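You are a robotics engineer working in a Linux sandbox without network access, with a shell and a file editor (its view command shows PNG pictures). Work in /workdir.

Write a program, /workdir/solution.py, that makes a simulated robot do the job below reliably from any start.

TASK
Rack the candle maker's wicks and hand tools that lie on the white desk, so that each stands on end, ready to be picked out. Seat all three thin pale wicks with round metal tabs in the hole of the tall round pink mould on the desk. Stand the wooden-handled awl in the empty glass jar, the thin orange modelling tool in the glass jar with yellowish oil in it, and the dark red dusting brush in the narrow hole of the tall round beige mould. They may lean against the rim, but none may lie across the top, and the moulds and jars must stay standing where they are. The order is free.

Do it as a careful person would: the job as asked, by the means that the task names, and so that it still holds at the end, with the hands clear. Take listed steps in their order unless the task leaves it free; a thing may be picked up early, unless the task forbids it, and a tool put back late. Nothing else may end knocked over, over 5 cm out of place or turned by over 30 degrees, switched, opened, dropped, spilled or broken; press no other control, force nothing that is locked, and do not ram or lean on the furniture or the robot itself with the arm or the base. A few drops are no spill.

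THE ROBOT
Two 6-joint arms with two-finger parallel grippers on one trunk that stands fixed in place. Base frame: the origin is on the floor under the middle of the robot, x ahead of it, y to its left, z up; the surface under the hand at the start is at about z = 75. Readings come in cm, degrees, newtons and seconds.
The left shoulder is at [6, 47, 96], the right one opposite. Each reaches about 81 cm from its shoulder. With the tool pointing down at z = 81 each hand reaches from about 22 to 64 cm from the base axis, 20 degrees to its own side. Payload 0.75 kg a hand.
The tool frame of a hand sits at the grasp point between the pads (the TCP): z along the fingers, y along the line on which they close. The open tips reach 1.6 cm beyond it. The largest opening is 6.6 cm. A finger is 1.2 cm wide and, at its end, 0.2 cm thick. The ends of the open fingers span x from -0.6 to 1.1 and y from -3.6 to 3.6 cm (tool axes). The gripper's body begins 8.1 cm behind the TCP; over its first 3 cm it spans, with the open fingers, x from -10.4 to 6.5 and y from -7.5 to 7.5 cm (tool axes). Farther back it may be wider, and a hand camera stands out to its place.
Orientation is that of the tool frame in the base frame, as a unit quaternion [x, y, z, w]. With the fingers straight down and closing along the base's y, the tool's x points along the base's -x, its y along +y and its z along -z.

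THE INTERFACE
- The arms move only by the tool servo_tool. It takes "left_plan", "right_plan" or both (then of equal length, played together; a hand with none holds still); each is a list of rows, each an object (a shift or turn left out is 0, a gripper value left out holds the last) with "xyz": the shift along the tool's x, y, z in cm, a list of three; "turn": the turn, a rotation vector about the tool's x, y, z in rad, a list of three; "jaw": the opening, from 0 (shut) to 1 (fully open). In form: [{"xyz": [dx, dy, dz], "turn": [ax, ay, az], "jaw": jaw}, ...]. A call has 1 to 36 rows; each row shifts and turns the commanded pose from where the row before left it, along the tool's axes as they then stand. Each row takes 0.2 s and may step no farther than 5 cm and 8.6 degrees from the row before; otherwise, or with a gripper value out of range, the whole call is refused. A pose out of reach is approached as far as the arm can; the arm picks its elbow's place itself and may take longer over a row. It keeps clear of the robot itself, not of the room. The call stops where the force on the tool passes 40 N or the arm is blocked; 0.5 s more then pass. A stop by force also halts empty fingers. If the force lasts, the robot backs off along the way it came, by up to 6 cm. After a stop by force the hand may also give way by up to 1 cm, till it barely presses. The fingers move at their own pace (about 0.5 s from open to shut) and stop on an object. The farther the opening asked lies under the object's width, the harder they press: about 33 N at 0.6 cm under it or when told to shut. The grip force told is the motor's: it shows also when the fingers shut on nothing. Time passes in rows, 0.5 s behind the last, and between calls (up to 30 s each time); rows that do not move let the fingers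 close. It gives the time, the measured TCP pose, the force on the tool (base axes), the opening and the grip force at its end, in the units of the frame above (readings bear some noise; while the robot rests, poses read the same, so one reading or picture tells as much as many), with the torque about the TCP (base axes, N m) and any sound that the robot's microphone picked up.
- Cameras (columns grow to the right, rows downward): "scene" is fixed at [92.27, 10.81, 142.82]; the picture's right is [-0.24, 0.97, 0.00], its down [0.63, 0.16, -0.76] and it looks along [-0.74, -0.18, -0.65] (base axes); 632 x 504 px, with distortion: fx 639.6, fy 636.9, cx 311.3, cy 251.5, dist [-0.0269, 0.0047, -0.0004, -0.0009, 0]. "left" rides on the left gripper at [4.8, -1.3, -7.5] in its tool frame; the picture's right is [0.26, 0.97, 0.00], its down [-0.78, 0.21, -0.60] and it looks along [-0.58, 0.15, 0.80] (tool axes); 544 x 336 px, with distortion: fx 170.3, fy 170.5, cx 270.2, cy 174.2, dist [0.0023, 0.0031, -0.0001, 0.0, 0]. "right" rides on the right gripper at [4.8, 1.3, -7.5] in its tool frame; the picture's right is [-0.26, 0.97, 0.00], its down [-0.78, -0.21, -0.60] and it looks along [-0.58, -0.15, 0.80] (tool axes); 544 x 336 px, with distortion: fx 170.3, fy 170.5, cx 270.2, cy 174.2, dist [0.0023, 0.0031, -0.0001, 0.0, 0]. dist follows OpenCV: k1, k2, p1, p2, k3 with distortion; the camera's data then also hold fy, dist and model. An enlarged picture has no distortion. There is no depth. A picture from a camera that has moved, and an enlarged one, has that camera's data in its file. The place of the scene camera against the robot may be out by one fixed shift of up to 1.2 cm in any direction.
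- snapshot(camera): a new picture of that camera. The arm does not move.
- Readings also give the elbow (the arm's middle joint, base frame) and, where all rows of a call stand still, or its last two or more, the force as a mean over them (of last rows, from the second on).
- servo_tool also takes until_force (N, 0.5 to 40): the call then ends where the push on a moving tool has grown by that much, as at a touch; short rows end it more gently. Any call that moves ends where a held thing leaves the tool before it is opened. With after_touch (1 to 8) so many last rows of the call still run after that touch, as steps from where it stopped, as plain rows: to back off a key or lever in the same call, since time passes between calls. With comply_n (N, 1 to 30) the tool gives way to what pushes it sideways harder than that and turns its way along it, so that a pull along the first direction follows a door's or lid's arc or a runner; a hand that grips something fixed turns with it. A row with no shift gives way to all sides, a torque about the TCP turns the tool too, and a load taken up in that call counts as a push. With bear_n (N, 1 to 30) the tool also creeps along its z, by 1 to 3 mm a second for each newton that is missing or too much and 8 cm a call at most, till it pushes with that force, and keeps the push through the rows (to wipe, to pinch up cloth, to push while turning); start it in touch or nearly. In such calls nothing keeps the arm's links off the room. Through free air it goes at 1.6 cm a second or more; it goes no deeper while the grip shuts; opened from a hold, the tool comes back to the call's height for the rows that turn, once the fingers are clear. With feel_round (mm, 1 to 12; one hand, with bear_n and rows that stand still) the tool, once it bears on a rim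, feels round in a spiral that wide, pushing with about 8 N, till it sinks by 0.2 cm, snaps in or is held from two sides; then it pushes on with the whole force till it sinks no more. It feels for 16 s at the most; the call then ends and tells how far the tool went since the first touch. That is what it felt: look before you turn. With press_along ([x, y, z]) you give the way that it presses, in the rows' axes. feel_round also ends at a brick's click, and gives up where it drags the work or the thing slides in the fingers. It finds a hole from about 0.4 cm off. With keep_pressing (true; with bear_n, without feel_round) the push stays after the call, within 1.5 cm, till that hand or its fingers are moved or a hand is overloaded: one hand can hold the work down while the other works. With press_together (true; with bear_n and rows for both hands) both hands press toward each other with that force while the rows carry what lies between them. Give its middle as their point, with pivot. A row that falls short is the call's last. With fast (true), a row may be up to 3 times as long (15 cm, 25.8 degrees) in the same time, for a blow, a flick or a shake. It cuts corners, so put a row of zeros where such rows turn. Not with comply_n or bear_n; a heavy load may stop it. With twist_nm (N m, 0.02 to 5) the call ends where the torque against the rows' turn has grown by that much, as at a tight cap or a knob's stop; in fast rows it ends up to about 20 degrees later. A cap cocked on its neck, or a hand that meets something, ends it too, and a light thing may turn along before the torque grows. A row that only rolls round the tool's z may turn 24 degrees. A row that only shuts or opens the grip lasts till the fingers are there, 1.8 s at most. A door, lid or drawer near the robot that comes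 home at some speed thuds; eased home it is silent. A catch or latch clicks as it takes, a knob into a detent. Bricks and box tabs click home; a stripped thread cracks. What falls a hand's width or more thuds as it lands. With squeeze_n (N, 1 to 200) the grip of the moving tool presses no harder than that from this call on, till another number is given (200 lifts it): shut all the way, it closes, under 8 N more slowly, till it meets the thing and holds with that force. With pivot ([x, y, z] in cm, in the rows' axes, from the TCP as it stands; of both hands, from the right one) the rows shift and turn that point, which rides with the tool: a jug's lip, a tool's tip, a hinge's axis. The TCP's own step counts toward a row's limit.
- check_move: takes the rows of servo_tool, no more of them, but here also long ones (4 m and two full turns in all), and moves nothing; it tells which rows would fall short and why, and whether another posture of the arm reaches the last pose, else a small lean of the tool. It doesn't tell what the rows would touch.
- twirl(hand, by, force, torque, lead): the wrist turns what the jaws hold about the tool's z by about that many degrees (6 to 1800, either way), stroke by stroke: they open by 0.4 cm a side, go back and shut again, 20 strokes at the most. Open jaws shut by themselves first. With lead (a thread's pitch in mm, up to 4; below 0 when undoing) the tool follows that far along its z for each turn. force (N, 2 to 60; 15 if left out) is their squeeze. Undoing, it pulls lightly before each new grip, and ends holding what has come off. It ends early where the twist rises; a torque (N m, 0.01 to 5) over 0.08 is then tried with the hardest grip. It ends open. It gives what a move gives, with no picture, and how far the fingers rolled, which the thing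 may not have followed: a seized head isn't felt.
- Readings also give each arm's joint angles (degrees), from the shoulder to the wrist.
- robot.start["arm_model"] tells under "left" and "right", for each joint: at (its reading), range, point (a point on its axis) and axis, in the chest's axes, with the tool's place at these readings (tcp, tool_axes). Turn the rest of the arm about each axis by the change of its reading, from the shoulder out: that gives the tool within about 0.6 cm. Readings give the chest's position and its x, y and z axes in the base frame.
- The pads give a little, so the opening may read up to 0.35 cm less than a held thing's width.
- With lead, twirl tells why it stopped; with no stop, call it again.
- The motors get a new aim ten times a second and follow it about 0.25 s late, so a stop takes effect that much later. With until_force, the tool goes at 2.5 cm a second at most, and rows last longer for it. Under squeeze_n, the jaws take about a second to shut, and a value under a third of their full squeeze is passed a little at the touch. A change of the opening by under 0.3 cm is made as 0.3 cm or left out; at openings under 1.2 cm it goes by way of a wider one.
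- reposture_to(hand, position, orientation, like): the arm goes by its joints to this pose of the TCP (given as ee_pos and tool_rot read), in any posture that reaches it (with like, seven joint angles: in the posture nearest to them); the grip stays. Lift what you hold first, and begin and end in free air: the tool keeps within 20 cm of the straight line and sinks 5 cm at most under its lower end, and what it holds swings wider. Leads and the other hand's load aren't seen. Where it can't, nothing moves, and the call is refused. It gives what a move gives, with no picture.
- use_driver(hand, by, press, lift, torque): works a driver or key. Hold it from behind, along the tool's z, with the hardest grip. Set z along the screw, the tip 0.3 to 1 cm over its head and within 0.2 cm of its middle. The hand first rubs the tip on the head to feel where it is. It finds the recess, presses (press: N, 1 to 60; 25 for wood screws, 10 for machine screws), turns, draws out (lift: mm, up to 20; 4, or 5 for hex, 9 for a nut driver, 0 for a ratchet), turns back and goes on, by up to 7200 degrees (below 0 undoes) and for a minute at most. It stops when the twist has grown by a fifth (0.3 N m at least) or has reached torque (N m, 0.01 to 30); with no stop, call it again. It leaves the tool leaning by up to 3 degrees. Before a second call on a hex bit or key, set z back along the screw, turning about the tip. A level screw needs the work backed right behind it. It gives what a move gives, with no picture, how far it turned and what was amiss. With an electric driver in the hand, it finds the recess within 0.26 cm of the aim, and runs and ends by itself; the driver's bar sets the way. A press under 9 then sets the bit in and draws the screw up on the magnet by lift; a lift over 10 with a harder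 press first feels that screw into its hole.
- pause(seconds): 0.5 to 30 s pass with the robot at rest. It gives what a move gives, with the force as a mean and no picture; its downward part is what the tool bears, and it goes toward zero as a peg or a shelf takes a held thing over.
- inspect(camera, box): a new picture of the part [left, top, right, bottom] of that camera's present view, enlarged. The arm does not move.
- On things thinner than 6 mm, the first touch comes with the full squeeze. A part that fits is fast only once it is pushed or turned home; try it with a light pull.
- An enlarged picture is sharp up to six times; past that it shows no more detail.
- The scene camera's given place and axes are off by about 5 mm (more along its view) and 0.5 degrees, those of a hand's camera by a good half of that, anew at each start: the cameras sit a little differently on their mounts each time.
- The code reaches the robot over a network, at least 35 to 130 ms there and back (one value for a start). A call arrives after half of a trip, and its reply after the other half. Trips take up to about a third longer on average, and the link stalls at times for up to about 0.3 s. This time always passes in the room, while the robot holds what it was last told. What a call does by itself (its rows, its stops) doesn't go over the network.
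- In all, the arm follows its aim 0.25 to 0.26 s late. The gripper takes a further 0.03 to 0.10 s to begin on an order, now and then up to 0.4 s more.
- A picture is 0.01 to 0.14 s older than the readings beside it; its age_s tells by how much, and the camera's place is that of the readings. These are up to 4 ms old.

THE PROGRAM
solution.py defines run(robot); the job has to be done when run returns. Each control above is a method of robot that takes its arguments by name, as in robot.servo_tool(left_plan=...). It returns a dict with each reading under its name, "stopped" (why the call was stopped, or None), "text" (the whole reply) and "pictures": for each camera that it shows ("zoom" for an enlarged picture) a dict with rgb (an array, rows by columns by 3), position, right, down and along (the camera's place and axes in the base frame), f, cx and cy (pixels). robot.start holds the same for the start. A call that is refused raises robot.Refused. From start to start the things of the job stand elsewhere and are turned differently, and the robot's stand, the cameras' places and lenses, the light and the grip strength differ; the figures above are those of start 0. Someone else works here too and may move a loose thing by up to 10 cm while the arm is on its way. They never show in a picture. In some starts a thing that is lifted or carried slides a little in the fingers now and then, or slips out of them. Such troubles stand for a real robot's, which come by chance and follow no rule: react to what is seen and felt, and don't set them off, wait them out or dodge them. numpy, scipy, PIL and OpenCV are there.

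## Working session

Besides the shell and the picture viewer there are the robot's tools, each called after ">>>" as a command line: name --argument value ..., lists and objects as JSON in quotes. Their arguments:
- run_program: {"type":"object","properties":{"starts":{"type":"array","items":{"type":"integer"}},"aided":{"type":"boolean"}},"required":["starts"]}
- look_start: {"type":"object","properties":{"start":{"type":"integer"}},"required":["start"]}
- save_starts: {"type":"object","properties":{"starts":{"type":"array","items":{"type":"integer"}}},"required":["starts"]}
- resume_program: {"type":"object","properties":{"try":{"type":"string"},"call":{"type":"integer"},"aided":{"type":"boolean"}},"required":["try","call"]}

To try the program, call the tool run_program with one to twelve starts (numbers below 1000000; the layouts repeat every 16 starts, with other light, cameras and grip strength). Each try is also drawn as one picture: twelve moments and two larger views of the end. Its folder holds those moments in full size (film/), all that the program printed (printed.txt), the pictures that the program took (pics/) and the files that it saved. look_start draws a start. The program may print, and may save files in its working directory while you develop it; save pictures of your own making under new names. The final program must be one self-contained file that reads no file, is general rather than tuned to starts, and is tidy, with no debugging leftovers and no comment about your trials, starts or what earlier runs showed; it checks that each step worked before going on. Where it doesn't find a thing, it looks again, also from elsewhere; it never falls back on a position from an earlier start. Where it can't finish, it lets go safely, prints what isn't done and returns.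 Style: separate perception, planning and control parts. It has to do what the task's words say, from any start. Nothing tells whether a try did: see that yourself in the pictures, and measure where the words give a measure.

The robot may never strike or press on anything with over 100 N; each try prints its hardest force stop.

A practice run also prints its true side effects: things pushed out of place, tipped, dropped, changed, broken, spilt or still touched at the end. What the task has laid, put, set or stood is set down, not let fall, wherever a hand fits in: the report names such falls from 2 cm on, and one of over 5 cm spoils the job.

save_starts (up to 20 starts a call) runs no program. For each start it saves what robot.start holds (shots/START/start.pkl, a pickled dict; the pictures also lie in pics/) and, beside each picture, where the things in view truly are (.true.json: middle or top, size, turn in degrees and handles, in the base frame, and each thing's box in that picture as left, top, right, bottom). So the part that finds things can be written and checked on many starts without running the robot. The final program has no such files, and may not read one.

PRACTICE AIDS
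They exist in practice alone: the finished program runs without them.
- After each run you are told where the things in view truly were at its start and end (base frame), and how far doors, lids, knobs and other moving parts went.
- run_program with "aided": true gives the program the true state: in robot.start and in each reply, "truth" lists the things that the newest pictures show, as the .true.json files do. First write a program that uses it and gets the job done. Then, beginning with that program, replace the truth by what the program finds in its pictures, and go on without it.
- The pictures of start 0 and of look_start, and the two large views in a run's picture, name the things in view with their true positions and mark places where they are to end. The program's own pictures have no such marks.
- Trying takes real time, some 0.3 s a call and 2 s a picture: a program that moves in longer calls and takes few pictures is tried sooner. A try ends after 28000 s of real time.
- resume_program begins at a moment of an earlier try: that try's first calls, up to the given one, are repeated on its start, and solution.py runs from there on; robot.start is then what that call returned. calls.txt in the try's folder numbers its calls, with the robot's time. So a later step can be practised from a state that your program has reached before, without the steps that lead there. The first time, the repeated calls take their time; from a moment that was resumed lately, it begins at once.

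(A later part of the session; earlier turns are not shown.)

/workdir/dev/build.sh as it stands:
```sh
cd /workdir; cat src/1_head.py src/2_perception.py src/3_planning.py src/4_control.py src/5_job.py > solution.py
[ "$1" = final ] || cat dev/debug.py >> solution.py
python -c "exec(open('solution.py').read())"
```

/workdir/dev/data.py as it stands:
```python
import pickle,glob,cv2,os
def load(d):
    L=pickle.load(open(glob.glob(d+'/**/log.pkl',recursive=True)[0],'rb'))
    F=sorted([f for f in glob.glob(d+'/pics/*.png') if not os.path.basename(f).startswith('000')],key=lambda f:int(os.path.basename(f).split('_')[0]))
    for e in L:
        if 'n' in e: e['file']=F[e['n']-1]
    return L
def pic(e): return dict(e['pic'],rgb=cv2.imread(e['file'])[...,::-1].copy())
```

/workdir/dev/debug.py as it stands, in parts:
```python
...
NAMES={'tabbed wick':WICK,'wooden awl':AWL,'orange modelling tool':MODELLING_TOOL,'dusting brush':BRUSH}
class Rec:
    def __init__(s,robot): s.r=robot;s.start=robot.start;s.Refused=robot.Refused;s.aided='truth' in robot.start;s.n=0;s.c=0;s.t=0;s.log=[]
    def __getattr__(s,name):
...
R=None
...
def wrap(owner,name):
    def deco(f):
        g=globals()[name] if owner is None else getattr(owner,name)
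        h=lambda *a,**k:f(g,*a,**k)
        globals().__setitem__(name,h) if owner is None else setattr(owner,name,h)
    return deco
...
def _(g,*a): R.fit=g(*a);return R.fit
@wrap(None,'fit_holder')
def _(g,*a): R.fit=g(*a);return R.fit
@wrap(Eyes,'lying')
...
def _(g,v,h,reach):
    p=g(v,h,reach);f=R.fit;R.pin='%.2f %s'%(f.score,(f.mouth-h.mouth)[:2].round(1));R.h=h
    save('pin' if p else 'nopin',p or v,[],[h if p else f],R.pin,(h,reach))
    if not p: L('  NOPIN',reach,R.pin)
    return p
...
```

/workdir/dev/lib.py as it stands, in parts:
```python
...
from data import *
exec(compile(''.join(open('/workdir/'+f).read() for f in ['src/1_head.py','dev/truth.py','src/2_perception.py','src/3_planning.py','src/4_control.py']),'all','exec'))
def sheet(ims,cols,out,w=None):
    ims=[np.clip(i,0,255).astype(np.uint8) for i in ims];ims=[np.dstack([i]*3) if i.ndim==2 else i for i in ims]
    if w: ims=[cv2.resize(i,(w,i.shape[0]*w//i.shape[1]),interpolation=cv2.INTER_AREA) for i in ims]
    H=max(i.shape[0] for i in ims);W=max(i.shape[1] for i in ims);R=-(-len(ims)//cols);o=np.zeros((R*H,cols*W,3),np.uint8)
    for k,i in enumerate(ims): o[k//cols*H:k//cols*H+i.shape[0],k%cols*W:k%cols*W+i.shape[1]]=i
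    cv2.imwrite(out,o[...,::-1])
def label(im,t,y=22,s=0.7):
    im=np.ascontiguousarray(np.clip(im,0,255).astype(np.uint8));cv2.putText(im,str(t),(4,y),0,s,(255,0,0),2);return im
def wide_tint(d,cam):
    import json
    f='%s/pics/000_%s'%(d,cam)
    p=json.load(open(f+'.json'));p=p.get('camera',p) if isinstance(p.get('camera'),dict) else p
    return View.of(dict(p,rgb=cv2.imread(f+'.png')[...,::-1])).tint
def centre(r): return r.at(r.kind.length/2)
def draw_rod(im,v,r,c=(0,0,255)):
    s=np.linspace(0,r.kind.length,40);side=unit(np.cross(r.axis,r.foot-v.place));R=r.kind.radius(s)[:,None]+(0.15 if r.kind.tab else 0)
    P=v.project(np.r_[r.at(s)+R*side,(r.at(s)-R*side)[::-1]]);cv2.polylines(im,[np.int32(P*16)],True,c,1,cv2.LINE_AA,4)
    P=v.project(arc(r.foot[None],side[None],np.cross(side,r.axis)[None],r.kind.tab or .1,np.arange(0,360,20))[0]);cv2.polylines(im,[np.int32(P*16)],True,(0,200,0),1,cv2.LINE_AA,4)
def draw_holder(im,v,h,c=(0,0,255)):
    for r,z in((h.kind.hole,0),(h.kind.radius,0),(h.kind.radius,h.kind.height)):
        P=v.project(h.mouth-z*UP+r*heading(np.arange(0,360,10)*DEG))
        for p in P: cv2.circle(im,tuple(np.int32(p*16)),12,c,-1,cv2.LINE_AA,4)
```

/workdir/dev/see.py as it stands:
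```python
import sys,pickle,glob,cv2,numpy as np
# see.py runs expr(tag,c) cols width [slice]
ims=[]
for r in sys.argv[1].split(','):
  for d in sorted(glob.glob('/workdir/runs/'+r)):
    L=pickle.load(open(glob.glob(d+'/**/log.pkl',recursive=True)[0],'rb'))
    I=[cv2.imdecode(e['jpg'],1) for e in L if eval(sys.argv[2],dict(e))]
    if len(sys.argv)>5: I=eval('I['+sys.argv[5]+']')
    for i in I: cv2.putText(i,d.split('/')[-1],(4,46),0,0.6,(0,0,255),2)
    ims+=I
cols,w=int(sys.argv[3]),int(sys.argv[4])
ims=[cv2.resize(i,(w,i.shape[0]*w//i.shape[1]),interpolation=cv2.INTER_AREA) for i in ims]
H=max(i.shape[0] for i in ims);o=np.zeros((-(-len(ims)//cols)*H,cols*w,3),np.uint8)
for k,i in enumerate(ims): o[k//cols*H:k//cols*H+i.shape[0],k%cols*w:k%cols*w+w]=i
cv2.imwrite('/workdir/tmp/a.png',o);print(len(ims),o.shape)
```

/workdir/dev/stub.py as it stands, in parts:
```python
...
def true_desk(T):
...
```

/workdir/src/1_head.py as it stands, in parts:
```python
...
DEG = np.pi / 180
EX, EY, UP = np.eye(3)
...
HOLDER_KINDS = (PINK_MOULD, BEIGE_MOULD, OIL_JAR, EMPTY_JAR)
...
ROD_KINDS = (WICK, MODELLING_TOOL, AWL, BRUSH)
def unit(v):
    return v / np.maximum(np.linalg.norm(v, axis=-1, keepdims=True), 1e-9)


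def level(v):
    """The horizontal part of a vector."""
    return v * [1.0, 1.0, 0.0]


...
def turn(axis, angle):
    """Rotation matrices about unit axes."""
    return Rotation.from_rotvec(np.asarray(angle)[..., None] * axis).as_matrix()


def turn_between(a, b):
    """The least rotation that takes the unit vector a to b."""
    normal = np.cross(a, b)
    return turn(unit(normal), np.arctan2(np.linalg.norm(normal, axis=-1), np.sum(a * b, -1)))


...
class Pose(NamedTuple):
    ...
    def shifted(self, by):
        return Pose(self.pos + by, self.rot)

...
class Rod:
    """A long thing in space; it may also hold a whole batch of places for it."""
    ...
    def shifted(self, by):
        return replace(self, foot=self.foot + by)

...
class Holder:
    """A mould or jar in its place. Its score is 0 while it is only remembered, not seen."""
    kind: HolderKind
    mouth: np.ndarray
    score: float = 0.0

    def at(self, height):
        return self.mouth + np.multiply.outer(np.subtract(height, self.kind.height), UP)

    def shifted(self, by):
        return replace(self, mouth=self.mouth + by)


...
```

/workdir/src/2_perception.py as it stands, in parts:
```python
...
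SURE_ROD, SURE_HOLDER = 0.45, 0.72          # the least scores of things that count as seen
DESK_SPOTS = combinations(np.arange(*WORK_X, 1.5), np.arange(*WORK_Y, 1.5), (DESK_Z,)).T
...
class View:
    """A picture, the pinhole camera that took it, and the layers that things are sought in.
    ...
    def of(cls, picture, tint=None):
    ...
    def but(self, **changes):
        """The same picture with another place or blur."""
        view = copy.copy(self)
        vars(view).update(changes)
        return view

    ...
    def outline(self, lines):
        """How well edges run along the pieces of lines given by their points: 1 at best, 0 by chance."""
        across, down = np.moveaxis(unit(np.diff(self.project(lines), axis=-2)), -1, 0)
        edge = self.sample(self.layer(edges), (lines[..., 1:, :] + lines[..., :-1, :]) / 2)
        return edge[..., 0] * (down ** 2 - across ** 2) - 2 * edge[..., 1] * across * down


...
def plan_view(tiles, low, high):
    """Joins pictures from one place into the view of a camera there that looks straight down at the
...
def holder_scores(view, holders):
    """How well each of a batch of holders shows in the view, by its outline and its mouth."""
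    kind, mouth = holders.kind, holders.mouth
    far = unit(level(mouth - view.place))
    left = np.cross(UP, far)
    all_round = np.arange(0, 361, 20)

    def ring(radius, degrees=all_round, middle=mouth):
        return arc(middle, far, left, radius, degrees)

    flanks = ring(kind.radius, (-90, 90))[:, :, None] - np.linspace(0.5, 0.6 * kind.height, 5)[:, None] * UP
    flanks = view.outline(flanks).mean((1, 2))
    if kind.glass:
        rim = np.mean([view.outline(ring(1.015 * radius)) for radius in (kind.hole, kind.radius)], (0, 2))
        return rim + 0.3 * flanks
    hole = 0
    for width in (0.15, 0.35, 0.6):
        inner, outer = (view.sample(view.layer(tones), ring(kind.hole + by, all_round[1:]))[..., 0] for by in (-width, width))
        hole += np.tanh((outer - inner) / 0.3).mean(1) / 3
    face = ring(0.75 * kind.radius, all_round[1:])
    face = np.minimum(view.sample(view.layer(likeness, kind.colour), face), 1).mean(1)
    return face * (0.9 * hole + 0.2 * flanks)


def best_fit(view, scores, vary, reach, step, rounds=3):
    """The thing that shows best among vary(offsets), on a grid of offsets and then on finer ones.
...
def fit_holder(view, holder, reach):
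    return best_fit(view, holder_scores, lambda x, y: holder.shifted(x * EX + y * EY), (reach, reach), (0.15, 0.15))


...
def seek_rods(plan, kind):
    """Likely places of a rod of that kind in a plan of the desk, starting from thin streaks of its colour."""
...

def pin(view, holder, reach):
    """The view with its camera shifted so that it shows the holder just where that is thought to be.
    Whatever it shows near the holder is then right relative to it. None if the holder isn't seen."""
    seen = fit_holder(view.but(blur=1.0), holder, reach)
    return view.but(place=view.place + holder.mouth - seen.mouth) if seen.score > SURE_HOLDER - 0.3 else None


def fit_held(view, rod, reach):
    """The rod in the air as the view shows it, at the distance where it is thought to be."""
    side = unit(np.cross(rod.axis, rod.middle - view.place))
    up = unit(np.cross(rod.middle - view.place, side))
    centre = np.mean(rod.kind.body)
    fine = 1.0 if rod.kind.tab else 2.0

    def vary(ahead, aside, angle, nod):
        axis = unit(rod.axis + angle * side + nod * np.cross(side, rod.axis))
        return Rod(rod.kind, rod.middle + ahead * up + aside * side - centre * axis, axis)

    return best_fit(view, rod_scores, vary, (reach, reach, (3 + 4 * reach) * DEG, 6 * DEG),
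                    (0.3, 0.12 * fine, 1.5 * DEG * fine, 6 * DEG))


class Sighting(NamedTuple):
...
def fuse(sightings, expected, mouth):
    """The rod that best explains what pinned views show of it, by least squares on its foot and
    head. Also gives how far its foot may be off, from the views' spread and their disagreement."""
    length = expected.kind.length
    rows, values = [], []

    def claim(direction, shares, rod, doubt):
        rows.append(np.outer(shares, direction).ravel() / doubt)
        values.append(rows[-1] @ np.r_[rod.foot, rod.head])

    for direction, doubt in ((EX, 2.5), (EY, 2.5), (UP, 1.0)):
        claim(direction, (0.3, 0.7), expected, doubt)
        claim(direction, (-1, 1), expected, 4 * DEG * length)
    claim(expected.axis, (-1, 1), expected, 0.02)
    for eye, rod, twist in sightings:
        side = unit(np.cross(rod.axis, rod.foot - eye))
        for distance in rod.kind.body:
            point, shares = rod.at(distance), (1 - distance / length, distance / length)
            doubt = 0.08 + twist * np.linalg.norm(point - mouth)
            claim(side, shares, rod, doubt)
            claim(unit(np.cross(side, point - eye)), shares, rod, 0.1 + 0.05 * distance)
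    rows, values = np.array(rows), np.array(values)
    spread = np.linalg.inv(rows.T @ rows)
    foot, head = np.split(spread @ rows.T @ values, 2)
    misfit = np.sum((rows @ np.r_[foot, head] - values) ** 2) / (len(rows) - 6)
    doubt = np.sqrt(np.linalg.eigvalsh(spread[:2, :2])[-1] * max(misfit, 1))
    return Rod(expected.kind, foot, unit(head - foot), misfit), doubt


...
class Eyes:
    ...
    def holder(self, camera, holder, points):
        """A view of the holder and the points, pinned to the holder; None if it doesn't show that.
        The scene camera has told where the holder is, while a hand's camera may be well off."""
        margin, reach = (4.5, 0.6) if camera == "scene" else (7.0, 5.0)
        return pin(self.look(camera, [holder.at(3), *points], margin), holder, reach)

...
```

View /workdir/runs/014_start0/film.png

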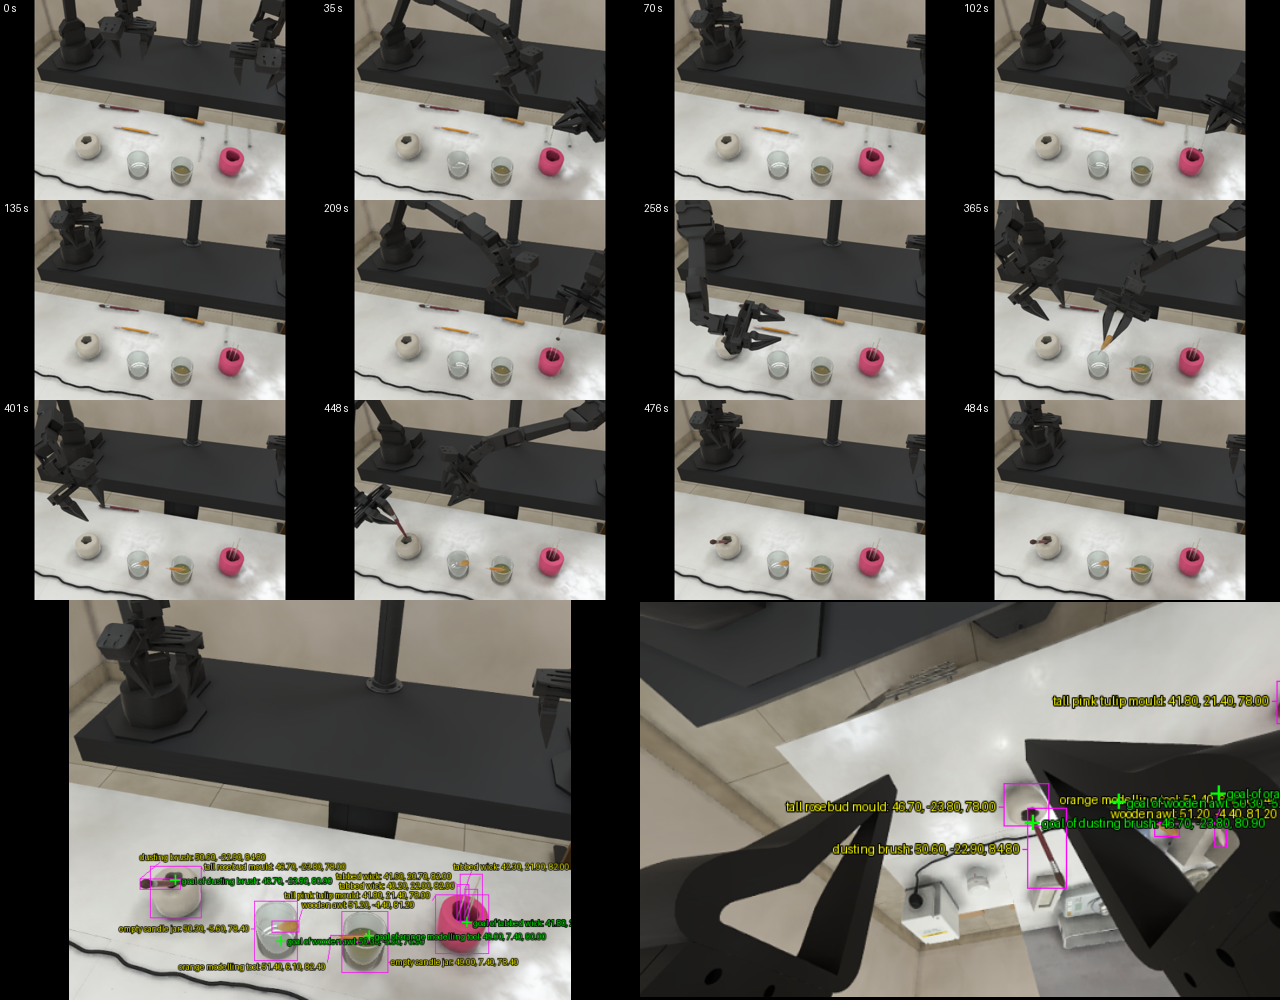

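```bash
cd /workdir && python dev/see.py 014_start0 "(tag=='held' and (100<c<240)) or (tag=='stand' and c>500 and c not in (530,532))" 5 400; grep -v close runs/014_start3/out.txt | grep -v jaws| cut -c1-170
```

```text
20 (1272, 2000, 3)
   4 c14 survey scene p 1.02 [48.3 21.3] b 0.91 [ 43.1 -16. ] j 0.82 [56.4  1.1] e 0.88 [47.6 -4. ] | a 1.08 [36.  2.] m 1.05 [ 35. -14.] b 1.02 [ 43. -35.] w 0.94 [30. 2
   4 c14 RACK wick [30.33 25.67 75.32] 1.1 left [7.8 1.  0.  0. ] [-45.   6. 129.   0.  45. 135.]
  23 c34   feel True [-0.24  0.33  0.08]
  26 c36   seating 0.1 [ -53.   41.  101.   97.   88. -142.] [ 0.56 -0.33 -3.9 ] away [-0.82 -0.47  0.33]
  34 c40     held 0.95 [ 0.33 -0.56  0.45] pin 0.98 [0.  0.1]
  39 c45     held 0.94 [ 0.2   0.35 -0.2 ] pin 0.94 [-1.4 -1.1]
  39 c46   measured rough [ 0.59 -1.    3.19] doubt 0.13 mis 0.2 tilt 1.1 ERR [-0.01  0.2   0.09] true tilt 3 anchor [0.  0.9]
  46 c56     held 1.04 [-0.21  0.23 -0.19] pin 0.95 [ 0.1 -0.1]
  46 c58     held 0.94 [ 0.05  0.21 -0.33] pin 0.98 [-1.4 -1.9]
  46 c59   measured fine [ 0.37 -0.14  0.69] doubt 0.13 mis 0.2 tilt 1.5 ERR [ 0.01  0.18 -0.02] true tilt 1 anchor [0.2 0.7]
  58 c73   feel False [ 0.04 -0.02 -0.09]
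  65 c80   standing 1/1 views 2 0.83 [0.7 0.2 0.9] t18
  65 c81       true [ 0.7 -0.4  1. ] t0 f77.0
  70 c93 survey scene p 1.01 [49.8 24.5] b 0.92 [ 44.6 -12.9] j 0.80 [57.9  4.2] e 0.88 [49.1 -0.8] | a 1.08 [37.  5.] m 1.05 [ 36. -11.] b 1.02 [ 44. -32.] w 0.92 [42. 1
  70 c93 RACK wick [42.1  12.45 75.32] 2.0 left [7.8 1.  5.  0. ] [-40.  44.  65.  -3.  75. -39.]
  87 c113   feel True [-0.13  0.08  0.2 ]
  90 c115   seating 1.6 [ -55.   36.  109.   93.   85. -145.] [-0.32  0.56 -3.9 ] away [-0.82 -0.47  0.33]
  94 c119     held 1.04 [-0.57 -0.75  0.96] pin 0.96 [0. 0.]
  99 c124     held 1.01 [ 0.18 -0.03  0.66] pin 0.97 [1.8 0.3]
  99 c125   measured rough [-2.78  0.8   3.93] doubt 0.14 mis 0.2 tilt 1.9 ERR [-0.22  0.27  0.23] true tilt 2 anchor [0.1 0.8]
 103 c131     held 1.14 [ 0.06 -0.06  0.16] pin 0.98 [0.  0.1]
 103 c133     held 0.77 [-0.06 -0.02 -0.17] pin 0.92 [ 1.4 -0.7]
 103 c134   measured fine [-0.26  0.28  0.96] doubt 0.13 mis 0.0 tilt 0.8 ERR [-0.09 -0.09  0.16] true tilt 1 anchor [0.2 1.1]
 114 c147   feel False [-0.01 -0.04  0.12]
 121 c154   standing 2/2 views 2 0.89 [-0.3  0.3  1.1] t5 0.87 [0.7 0.2 1. ] t11
 121 c155       true [-0.3  0.6  1. ] t0 f77.0 [ 0.7 -0.4  1. ] t0 f77.0
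 126 c167 survey scene p 1.01 [49.8 24.9] b 0.91 [ 44.5 -12.5] j 0.81 [57.9  4.7] e 0.88 [49.  -0.4] | a 1.08 [37.  5.] m 1.05 [ 36. -10.] b 1.02 [ 44. -31.] w 0.74 [32. 
 126 c167 RACK modelling tool [ 36.1  -10.31  75.45] 1.5 left [10.2 -1.  32.   0. ] [-56.  47.  64. -26.  45.  50.]
 141 c182   feel True [ 0.13 -0.06  0.6 ]
 144 c184   seating 0.5 [-48.  37.  74.  61.  42.  65.] [-0.  -1.6 -6.1] away [-0.94  0.05  0.33]
 147 c188     held 0.87 [-0.33 -0.33  0.66] pin 0.84 [ 0.  -0.2]
 152 c193     held 0.79 [-0.12 -0.43  1.3 ] pin 0.67 [ 0.6 -0.6]
 152 c194   measured rough [-0.58  0.15  3.76] doubt 0.41 mis 0.2 tilt 27.0 ERR [-0.13  0.35 -0.07] true tilt  anchor [0.1 0.2]
 157 c202     held 0.83 [-0.21  0.18 -0.09] pin 0.81 [-0.  -0.3]
 157 c204     held 0.90 [-0.17 -0.64  0.18] pin 0.60 [ 0.6 -0.6]
 157 c205   measured fine [-0.21 -0.03  0.77] doubt 0.37 mis 0.0 tilt 27.2 ERR [ 0.11  0.1  -0.08] true tilt  anchor [0.1 0.3]
 172 c223   feel False [-0.06  0.15  0.11]
 180 c230   standing 1/1 views 2 0.48 [0.6 2.5 0.6] t39
 180 c231       true [0.4 2.7 0.6] t52 f75.4
 184 c243 survey scene p 1.01 [49.8 24.3] b 0.91 [ 44.6 -13. ] j 0.81 [57.9  4.1] e 0.88 [49.1 -1. ] | a 1.08 [37.  5.] b 1.02 [ 44. -32.] w 0.75 [32. 21.]
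 184 c243 RACK awl [37.27  4.79 75.76] 1.0 left [10.6 -1.  10.   0. ] [-50.  47.  59.  -8.  80. 129.]
 203 c260   feel True [0.01 0.13 0.4 ]
 206 c262   seating 0.1 [-54.  41.  65.  51.  37. 105.] [-1.6 -0.  -6.1] away [-0.9   0.3   0.33]
 208 c266     held 0.92 [-0.42  0.33  0.71] pin 0.81 [-0.   0.1]
 212 c271     held 0.78 [0.28 0.57 0.39] pin 0.63 [1.4 0.6]
 212 c272   measured rough [-0.55 -0.6   3.86] doubt 0.72 mis 0.2 tilt 27.5 ERR [ 0.03 -0.21  0.28] true tilt  anchor [0.  0.8]
 218 c280     held 0.90 [-0.36  0.85  0.  ] pin 0.85 [0. 0.]
 218 c282     held 0.80 [-0.05 -0.63  0.79] pin 0.58 [ 1.2 -0.1]
 218 c283   measured fine [-0.11  0.18  1.22] doubt 0.64 mis 0.4 tilt 26.4 ERR [ 0.16 -0.12  0.41] true tilt  anchor [-0.   0.8]
 233 c302   feel False [ 0.36 -0.14  0.17]
 242 c309   standing 1/1 views 2 0.87 [ 1.6 -0.3 -0.6] t38
 242 c310       true [ 1.4  0.  -0.6] t53 f75.2
 245 c322 survey scene p 1.01 [49.7 25.1] b 0.91 [ 44.5 -12.2] j 0.84 [57.8  4.6] e 0.77 [48.7  0.2] | b 1.02 [ 44. -31.] w 0.75 [32. 21.]
 245 c322 RACK brush [ 44.27 -30.94  75.53] 0.7 right [ 8.6 -1.  10.   0. ] [ 21.  14. 118.   4.  39. -17.]
 261 c342   feel True [-0.11 -0.05  0.11]
 264 c344   seating 0.0 [ 60.  34.  89. -74.  66. -68.] [-0.2 -0.  -2.6] away [-0.91  0.27  0.33]
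 268 c348     held 0.98 [ 1.2  -0.48  0.1 ] pin 0.88 [-0.  0.]
 273 c353     held 0.72 [ 0.05 -0.09  0.11] pin 0.91 [-1.  -1.2]
 273 c354   measured rough [ 1.11 -0.32  3.21] doubt 0.28 mis 0.3 tilt 18.9 ERR [0.23 0.19 0.18] true tilt  anchor [-1.  1.]
 277 c360     held 0.98 [-0.36 -0.19 -0.05] pin 0.89 [ 0.4 -0.1]
 277 c362     held 0.82 [ 0.12 -0.04  0.28] pin 0.93 [ 0.8 -1.2]
 277 c363   measured fine [-0.4   0.12  1.17] doubt 0.23 mis 0.4 tilt 15.0 ERR [-0.12  0.66  0.39] true tilt  anchor [-0.7  0.7]
 278 c366     held 0.99 [ 0.17 -0.1  -0.1 ] pin 0.85 [0.2 0.1]
 278 c368     held 0.82 [-0.27 -0.48 -0.08] pin 0.89 [ 0.7 -0.8]
 278 c369   measured fine [ 0.18 -0.65  0.6 ] doubt 0.22 mis 0.2 tilt 14.5 ERR [-0.01  0.14  0.04] true tilt  anchor [-0.8  1.2]
 281 c373     held 0.99 [ 0.21  0.17 -0.12] pin 0.87 [-0.  0.]
 281 c375     held 0.71 [-0.16 -0.05  0.26] pin 0.92 [ 0.5 -1.3]
 281 c376   measured fine [0.28 0.33 1.06] doubt 0.23 mis 0.3 tilt 16.0 ERR [0.21 0.38 0.05] true tilt  anchor [-1.   0.9]
 291 c389   feel False [-0.06 -0.06  0.04]
 301 c396   standing 1/1 views 2 0.86 [3.5 0.4 3.9] t37
 301 c397       true [ 4.3 -0.6  3.8] t48 f78.3
 304 c409 survey scene p 1.01 [49.1 25.5] b 0.84 [ 44.3 -12. ] j 0.83 [57.2  4.9] e 0.76 [48.1  0.5] | w 0.75 [31. 22.]
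 309 c423 survey left p 1.01 [49.1 25.5] b 0.84 [ 44.3 -12. ] j 0.83 [57.2  4.9] e 0.76 [48.1  0.5] | w 0.75 [31. 22.] w 0.52 [55. -0.]
 314 c438 survey left p 1.01 [49.1 25.5] b 0.84 [ 44.3 -12. ] j 0.83 [57.2  4.9] e 0.76 [48.1  0.5] | w 0.75 [31. 22.] w 0.52 [55. -0.]
 322 c455 survey right p 1.01 [49.1 25.5] b 0.84 [ 44.3 -12. ] j 0.83 [57.2  4.9] e 0.76 [48.1  0.5] | w 0.75 [31. 22.] w 0.52 [55. -0.] a 0.54 [20.  3.]
 328 c469 survey right p 1.01 [49.1 25.5] b 0.84 [ 44.3 -12. ] j 0.83 [57.2  4.9] e 0.76 [48.1  0.5] | w 0.75 [31. 22.] w 0.52 [55. -0.] a 0.54 [20.  3.]
 331 c471 RACK wick [31.03 21.69 75.32] 7.4 left [7.8 1.  0.  0. ] [-49.  11. 122.   0.  47. 132.]
 348 c491   feel True [-0.13  0.2   0.17]
 351 c493   seating 6.2 [ -56.   42.   99.   95.   90. -141.] [-0.   -0.65 -3.9 ] away [-0.82 -0.47  0.33]
 358 c497     held 1.12 [ 0.19 -0.34 -0.55] pin 0.98 [0. 0.]
 364 c502     held 0.56 [ 0.39  0.12 -0.42] pin 0.81 [ 1.7 -1.6]
 364 c503   measured rough [-0.59 -2.76  2.59] doubt 0.15 mis 0.6 tilt 4.6 ERR [-0.02  0.76 -0.12] true tilt 7 anchor [-0.1 -0.1]
 370 c512     held 1.14 [ 0.16 -0.31 -0.22] pin 0.86 [-0.2  0.1]
 370 c514     held 0.79 [-0.34  0.61  0.23] pin 0.88 [ 1.5 -1.1]
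 370 c515   measured fine [ 0.15 -0.52  1.1 ] doubt 0.14 mis 0.7 tilt 3.2 ERR [ 0.28  0.85 -0.  ] true tilt 8 anchor [-0.2 -0.4]
 381 c528   feel False [ 0.1  -0.02 -0.04]
 388 c535   standing 3/3 views 2 0.89 [-0.4  0.7  0.7] t22 0.84 [ 0.6 -0.   1.1] t4 0.69 [-0.9 -1.9  1. ] t12
 388 c536       true [-0.8 -1.6  1. ] t15 f77.0 [-0.3  0.6  1. ] t0 f77.0 [ 0.7 -0.3  1. ] t0 f77.0
 394 c548 survey scene p 1.00 [49.4 23.3] b 0.84 [ 44.6 -14.1] j 0.82 [57.5  2.8] e 0.78 [48.4 -1.6] |
 394 c549   standing 3/3 views 1 1.04 [-0.2  0.8  1.1] t6 0.97 [0.8 0.4 1. ] t8 0.62 [-0.8 -1.5  1. ] t9
 394 c550       true [-0.8 -1.6  1. ] t15 f77.0 [-0.3  0.6  1. ] t0 f77.0 [ 0.7 -0.3  1. ] t0 f77.0
 394 c551   standing 0/1 views 1
 394 c552       true [0.4 2.7 0.6] t52 f75.4
 403 c557   standing 1/1 views 2 0.47 [0.4 2.6 0.5] t40
 403 c558       true [0.4 2.7 0.6] t52 f75.4
 407 c561   standing 1/1 views 1 1.00 [ 1.2  1.1 -0.4] t34
 407 c562       true [ 1.4  0.  -0.6] t53 f75.2
 407 c563   standing 1/1 views 1 0.94 [ 3.8 -1.   3.6] t40
 407 c564       true [ 4.3 -0.6  3.8] t48 f78.3
All wicks and tools stand in their holders.
 407 c564 end; cpu 42
```

View /workdir/tmp/a.png

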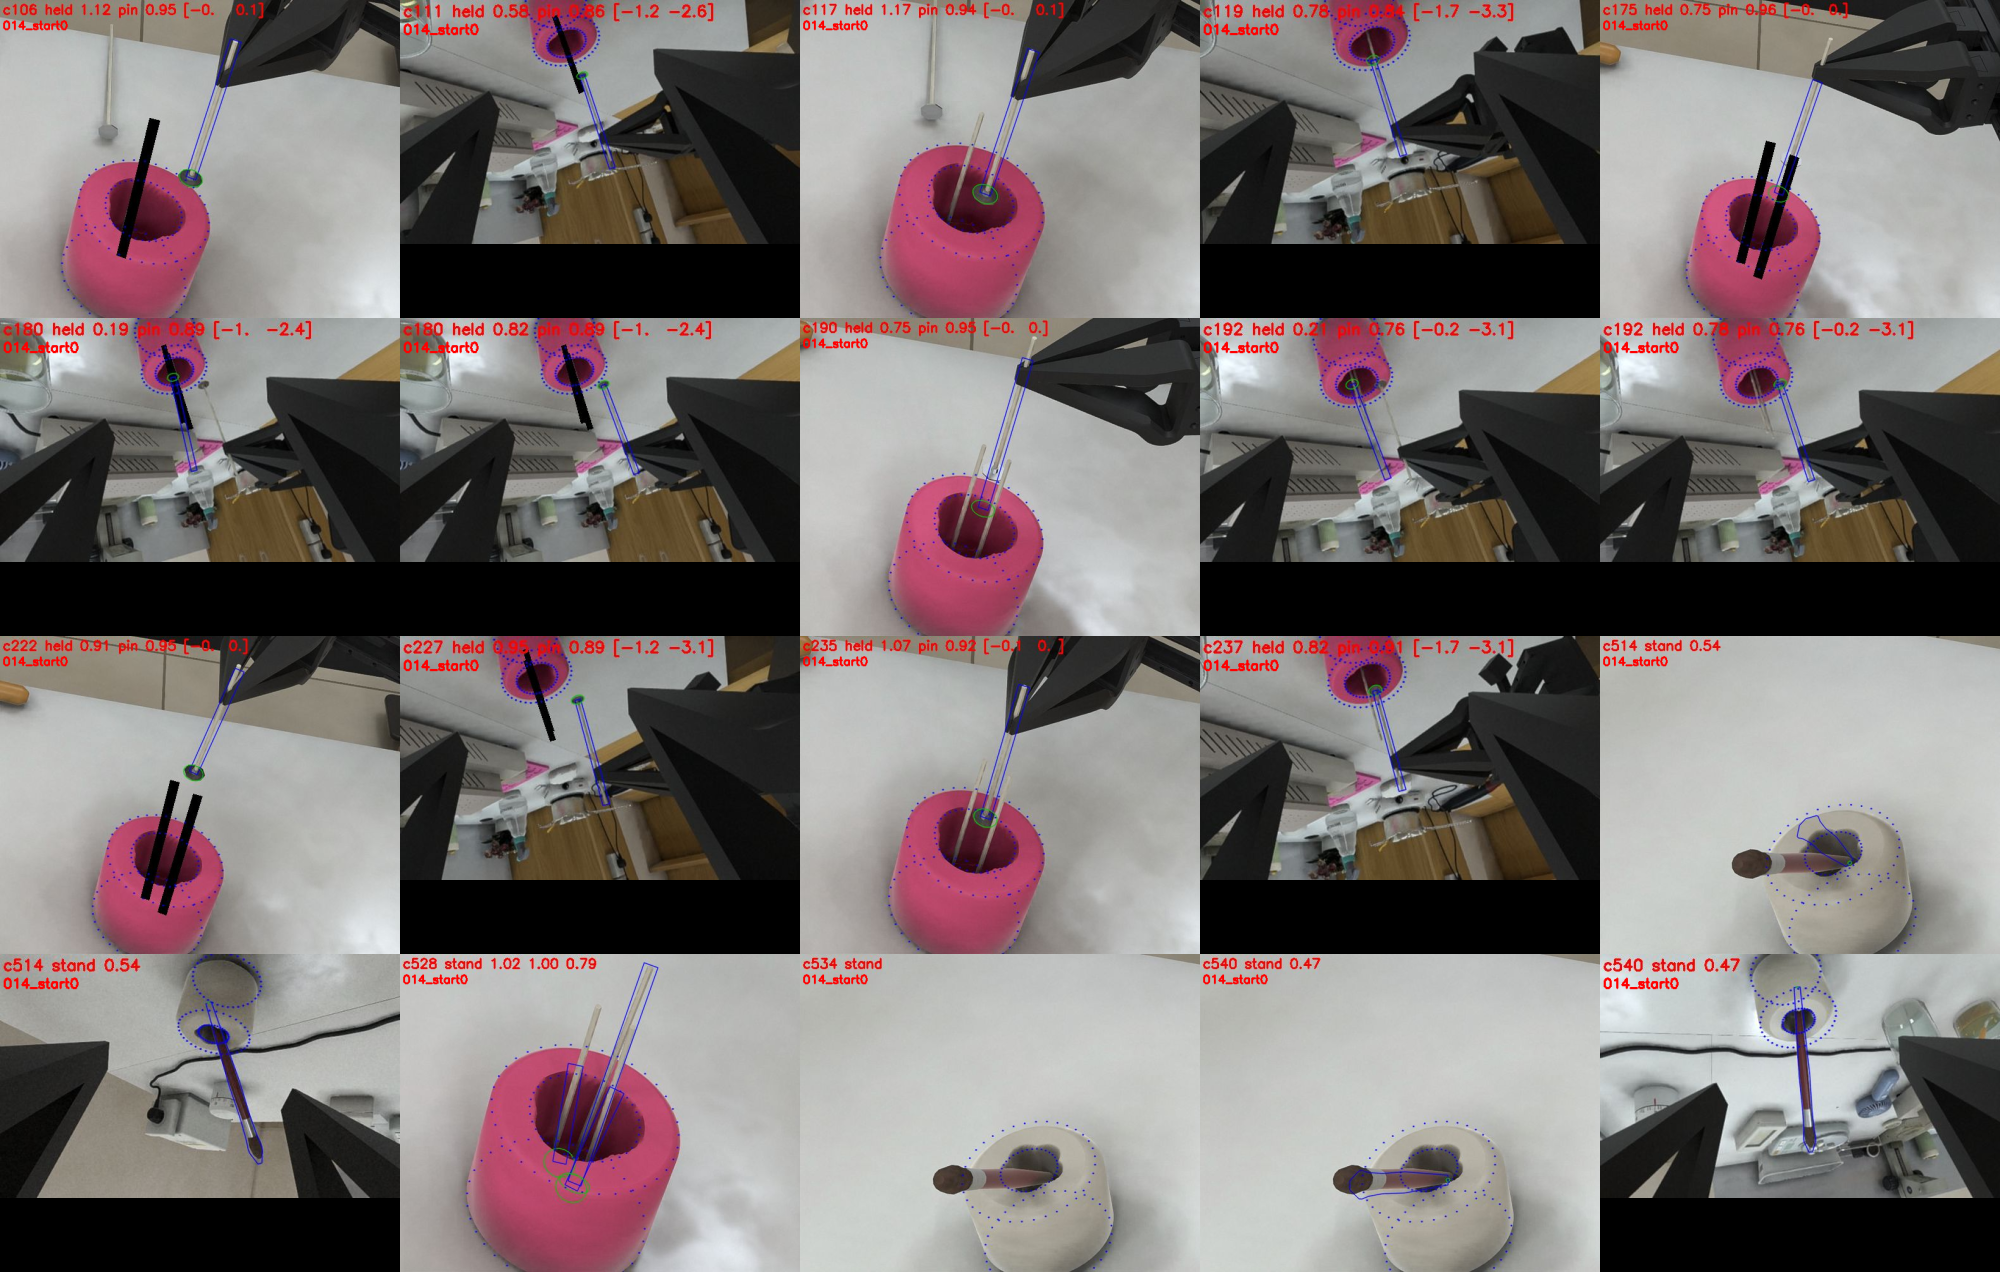

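```bash
cd /workdir && python - <<'F'
s=open('src/1_head.py').read()
s=s.replace('''    mouth: np.ndarray
    score: float = 0.0
''','''    mouth: np.ndarray
    score: float = 0.0
    axis: np.ndarray = field(default_factory=UP.copy)
''')
open('src/1_head.py','w').write(s)
s=open('src/2_perception.py').read()
s=s.replace('''    far = unit(level(mouth - view.place))
    left = np.cross(UP, far)
''','''    left = unit(np.cross(holders.axis, mouth - view.place))
    far = np.cross(left, holders.axis)
''')
s=s.replace('''    flanks = ring(kind.radius, (-90, 90))[:, :, None] - np.linspace(0.5, 0.6 * kind.height, 5)[:, None] * UP
    flanks = view.outline(flanks).mean((1, 2))
''','''    drops = np.linspace(0.5, 0.8 * kind.height, 6)[:, None] * holders.axis[..., None, None, :]
    flanks = view.outline(ring(kind.radius, (-95, 95))[:, :, None] - drops).mean((1, 2))
''')
a=s.index('def pin(');b=s.index('def fit_held')
s=s[:a]+'''def pin(view, holder, reach, roll):
    """The view with its camera turned so that it shows the holder upright and just where that is thought
    to be. Whatever it shows near the holder is then right relative to it. None if the holder isn't seen."""
    def vary(aside, up, farther=0.0, angle=0.0):
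        sight = holder.mouth - view.place
        side = unit(np.cross(UP, sight))
        change = turn((up * side + aside * np.cross(side, unit(sight))) / np.linalg.norm(sight) + angle * unit(sight), 1)
        return Holder(holder.kind, view.place + (1 + farther) * (change @ sight), axis=change @ UP)

    for reaches, steps in (((reach, reach), (0.15, 0.15)), ((0.2, 0.2, 0.06, roll), (0.1, 0.1, 0.03, roll / 3))):
        seen = best_fit(view.but(blur=1.0), holder_scores, vary, reaches, steps, rounds=2)
        back = turn_between(seen.axis, UP)
        view = view.but(place=holder.mouth + back @ (view.place - seen.mouth), matrix=view.matrix @ back.T)
    return view if seen.score > SURE_HOLDER - 0.25 else None


def pin0(view, holder, reach, roll):
    seen = fit_holder(view.but(blur=1.0), holder, reach)
    return view.but(place=view.place + holder.mouth - seen.mouth) if seen.score > SURE_HOLDER - 0.3 else None


'''+s[b:]
open('src/2_perception.py','w').write(s)
F
cat > dev/t_pin.py <<'F'
import sys;sys.path.insert(0,'dev')
from lib import *
import lib
K={k.name:k for k in ROD_KINDS};ims=[];E=[]
for r in ['010_start1','010_start4','009_start0','009_start3','010_start5']:
    L=[e for e in load('runs/'+r) if e['tag']=='aim'];tint={c:wide_tint('runs/'+r,c) for c in('scene','left','right')}
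    for b in L[3::4]:
        k=K[b['kind']];h=true_desk(b['truth']).holders[k.holder];rod=Rod(k,b['foot'],b['axis']);o=k.name[:4];e=[]
        tr=min([x for x in b['truth'] if NAMES.get(x['name']) is k],key=lambda x:np.linalg.norm(x['centre']-centre(rod)))
        rod=rod.shifted(tr['centre']-centre(rod))
        v=View.of(pic(b),tint[b['cam']])
        for P,roll in((pin0,0),(pin,0.01*DEG),(pin,6*DEG)):
            t=time.time();p=P(v,h,4,roll);t=time.time()-t
            if not p: e.append([0,0,0]);o+=' | none';continue
            f=fit_held(p,rod,1.5);side=unit(np.cross(rod.axis,rod.middle-p.place));d=centre(f)-tr['centre']
            e.append([d@side,d@unit(np.cross(side,rod.middle-p.place)),np.degrees(f.axis@side)])
            o+=' | %.2f %5.2f %5.2f %4.1f'%(holder_scores(p.but(blur=1.),Holder(h.kind,h.mouth[None]))[0],*e[-1])
        if p: im=label(v.rgb,len(ims));ims.append(im);draw_holder(im,p,h);draw_rod(im,p,f)
        print(o,tr['tilt'] if k.tab else '',round(t,1));E.append(e)
print(np.median(np.abs(E),0),np.percentile(np.abs(E),85,0))
sheet(ims[:24],4,'tmp/b.png',480)
F
python dev/t_pin.py
```

```text
wick | 0.93  0.02 -0.29 -3.0 | 0.98  0.17  0.10 -0.3 | 0.99 -0.04  0.10 -3.0 4 0.0
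wick | 0.75 -0.09 -0.07  0.0 | 0.91  0.32 -0.13  1.0 | 0.91  0.32 -0.13  1.0 4 0.0
wick | 0.85  0.21 -0.13 -2.3 | 0.94  0.31  0.20 -1.2 | 0.94  0.36  0.20 -0.7 3 0.0
mode | 0.76  0.13 -0.23  3.0 | 0.81  0.32 -0.10  3.3 | 0.81  0.21 -0.10  2.7  0.0
awl | 0.66  0.07 -0.43  1.7 | 0.71  0.21 -0.11  3.7 | 0.71  0.21 -0.11  3.7  0.0
brus | 0.94 -0.55 -0.43 -1.7 | 0.96 -0.41 -0.02 -1.0 | 0.97 -0.21 -0.02 -0.0  0.0
wick | 0.89  0.21  0.33  0.5 | 0.96  0.13 -0.13 -0.3 | 0.97  0.34 -0.13  1.7 3 0.0
wick | 0.95  0.09 -0.26  0.5 | 0.99  0.11 -0.06  0.3 | 0.99  0.00 -0.06 -0.7 3 0.0
wick | 0.85  0.21  0.62  1.2 | 0.89 -0.06  0.46  0.7 | 0.95 -0.37 -0.09 -1.8 3 0.0
mode | 0.64 -0.37  1.13 -1.3 | 0.71 -0.45  0.10 -1.3 | 0.71 -0.53  0.13 -1.7  0.0
awl | 0.53 -0.32  1.27 -8.6 | 0.61 -0.26  1.28 -7.3 | 0.64 -0.10  1.31 -6.3  0.0
brus | 0.99 -0.37  0.39 -0.7 | 1.00 -0.20  0.47  0.3 | 1.00 -0.13  0.48  0.7  0.0
wick | 0.88  0.44  0.36  3.8 | 0.95  0.23  0.23  2.5 | 0.95  0.23  0.23  2.5 2 0.0
wick | 0.64  0.11  0.26 -0.5 | 0.96  0.18  0.26  0.7 | 0.96  0.18  0.26  0.7 2 0.0
wick | 0.81  0.26  0.26  3.0 | 0.88  0.17  0.06  1.3 | 0.88  0.28  0.26  2.8 1 0.0
mode | 0.45  0.03  0.37 -0.7 | 0.69  0.29  0.23 -0.3 | 0.69  0.19  0.20 -1.0  0.0
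wick | 0.92 -0.25  0.09 -1.8 | 0.98 -0.12 -0.07 -0.8 | 1.00  0.11 -0.10  1.7 3 0.0
wick | 0.87  0.01  0.26 -3.3 | 0.98 -0.07 -0.00 -3.7 | 0.99  0.10 -0.20 -1.2 2 0.0
wick | 0.84 -0.14  0.16 -0.8 | 0.90 -0.22 -0.13 -1.7 | 0.92 -0.00 -0.13  0.2 2 0.0
mode | 0.71 -0.27 -0.07 -3.0 | 0.72 -0.35  0.13 -4.0 | 0.72 -0.53  0.07 -5.0  0.0
awl | 0.70 -0.22 -0.21 -5.0 | 0.72 -0.38  0.29 -5.0 | 0.73 -0.17  0.42 -4.3  0.0
wick | 0.83  0.05 -0.10  1.2 | 0.94  0.17  0.29  1.7 | 0.95  0.27  0.29  2.8 2 0.0
wick | 0.82 -0.18 -0.69 -1.8 | 0.87 -0.06 -0.23 -0.7 | 0.87 -0.06 -0.23 -0.7 2 0.0
[[0.21 0.26 1.67]
 [0.21 0.13 1.17]
 [0.21 0.13 1.66]] [[0.36 0.57 3.2 ]
 [0.34 0.29 3.66]
 [0.36 0.28 3.46]]
```

```bash
cd /workdir && python - <<'F'
s=open('src/2_perception.py').read()
a=s.index('def pin(');b=s.index('def fit_held')
s=s[:a]+'''def pin(view, holder, reach):
    """The view with its camera turned so that it shows the holder just where that is thought to be.
    Whatever it shows near the holder is then right relative to it. None if the holder isn't seen."""
    def vary(aside, up, farther=0.0):
        sight = holder.mouth - view.place
        side = unit(np.cross(UP, sight))
        swing = turn(up * side + aside * np.cross(side, unit(sight)), 1 / np.linalg.norm(sight))
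        return Holder(holder.kind, view.place + swing @ sight + farther * (swing @ unit(sight)), axis=swing @ UP)

    for reaches, steps in (((reach, reach), (0.12, 0.12)), ((0.2, 0.2, 2.0), (0.1, 0.1, 1.0))):
        seen = best_fit(view.but(blur=1.0), holder_scores, vary, reaches, steps, rounds=2)
        back = turn_between(seen.axis, UP)
        view = view.but(place=holder.mouth + back @ (view.place - seen.mouth), matrix=view.matrix @ back.T)
    return view if seen.score > SURE_HOLDER - 0.22 else None


'''+s[b:]
s=s.replace("claim(unit(np.cross(side, point - eye)), shares, rod, 0.1 + 0.05 * distance)","claim(unit(np.cross(side, point - eye)), shares, rod, 0.3 + 0.03 * distance)")
s=s.replace('(4.5, 0.6) if camera == "scene" else (7.0, 5.0)','(4.5, 0.6) if camera == "scene" else (6.5, 4.2)')
open('src/2_perception.py','w').write(s)
s=open('dev/debug.py').read()
s=s.replace("""@wrap(None,'fit_holder')
def _(g,*a): R.fit=g(*a);return R.fit""","""@wrap(None,'best_fit')
def _(g,*a,**k): f=g(*a,**k);R.fits=R.fits[-1:]+[f];return f""").replace("s.log=[]","s.log=[];s.fits=[]")
s=s.replace("f=R.fit;R.pin='%.2f %s'%(f.score,(f.mouth-h.mouth)[:2].round(1))","f=R.fits[0];R.pin='%.2f %.1f'%(R.fits[1].score,np.linalg.norm(f.mouth-h.mouth))")
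open('dev/debug.py','w').write(s)
F
cat >> dev/lib.py <<'F'
KINDS={k.name:k for k in ROD_KINDS+HOLDER_KINDS}
def thing(x): return x if not isinstance(x,(list,tuple)) else Rod(KINDS[x[1]],x[2],x[3]) if len(x) and isinstance(x[0],str) and x[0]=='rod' else Holder(KINDS[x[1]],x[2]) if len(x) and isinstance(x[0],str) else [thing(y) for y in x]
def log(run):
    d=glob.glob('/workdir/runs/'+run)[0];L=pickle.load(open(d+'/log.pkl','rb'))
    F=sorted([f for f in glob.glob(d+'/pics/*.png') if not os.path.basename(f).startswith('000')],key=lambda f:int(os.path.basename(f).split('_')[0]))
    for e in L: e['F']=F;e['run']=os.path.basename(d)
    return L
def view_of(e):
    import json
    if isinstance(e['n'],tuple):
        T=[]
        for f in e['F'][e['n'][0]-1:e['n'][1]]:
            if 'zoom' not in f: continue
            p=json.load(open(f[:-4]+'.json'));p=p['camera'] if isinstance(p.get('camera'),dict) else p
            T.append(View.of(dict(p,rgb=cv2.imread(f)[...,::-1]),e['tint']).but(place=e['place']))
        return plan_view(T,DESK_SPOTS.min(0)[:2]-6,DESK_SPOTS.max(0)[:2]+6)
    return View(cv2.imread(e['F'][e['n']-1])[...,::-1].astype(np.float32),e['place'],e['matrix'],e['tint'])
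F
cat > dev/t1.py <<'F'
from lib import *
ims=[]
for r,cs in(('014_start0',(14,84)),('014_start3',(423,455))):
  for e in log(r):
    if e['tag']=='plan' and e['c'] in cs:
        v=view_of(e);im=label(v.rgb,e['c'],50,2);ims.append(im)
        for k in ROD_KINDS:
            for f in seek_rods(v,k):
                if f.score>.35: print(e['c'],k.name,round(f.score,2),f.middle);draw_rod(im,v,f)
sheet(ims,2,'tmp/a.png',950)
F
python dev/t1.py; ls runs/014_start0/pics | head -12
```

```text
14 wick 0.74 [26.99 27.66 75.32]
14 wick 0.67 [26.84 19.74 75.32]
14 wick 0.85 [37.33 11.79 75.32]
14 wick 0.35 [59.02  3.08 75.32]
14 modelling tool 1.04 [ 34.19 -12.06  75.45]
14 awl 1.1 [24.51  7.84 75.76]
14 awl 0.69 [21.76 39.65 75.76]
14 brush 1.1 [ 24.58 -19.67  75.53]
84 wick 0.68 [36.64 22.3  75.32]
84 wick 0.67 [27.55 20.41 75.32]
84 wick 0.72 [27.66 28.35 75.32]
84 modelling tool 1.04 [ 34.85 -11.36  75.45]
84 awl 1.1 [25.16  8.53 75.76]
84 awl 0.73 [22.36 40.4  75.76]
84 brush 1.1 [ 25.25 -18.96  75.53]
423 wick 0.86 [32.38 18.74 75.32]
423 wick 0.68 [61.84 18.66 75.32]
423 wick 0.69 [58.31 20.12 75.32]
423 wick 0.52 [55.41 -0.31 75.32]
423 wick 0.59 [62.44 17.55 75.32]
423 awl 0.42 [26.25 48.98 75.76]
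455 wick 0.37 [66.75 -8.37 75.32]
455 modelling tool 0.35 [61.63  6.49 75.45]
455 awl 0.54 [19.83  3.41 75.76]
455 awl 0.38 [20.54 17.75 75.76]
455 brush 0.51 [51.46 28.31 75.53]
455 brush 0.38 [57.85 25.47 75.53]
455 brush 0.4 [59.32 -9.92 75.53]
000_left.json
000_left.png
000_right.json
000_right.png
000_scene.json
000_scene.png
005_zoom.json
005_zoom.png
006_zoom.json
006_zoom.png
007_zoom.json
007_zoom.png
```

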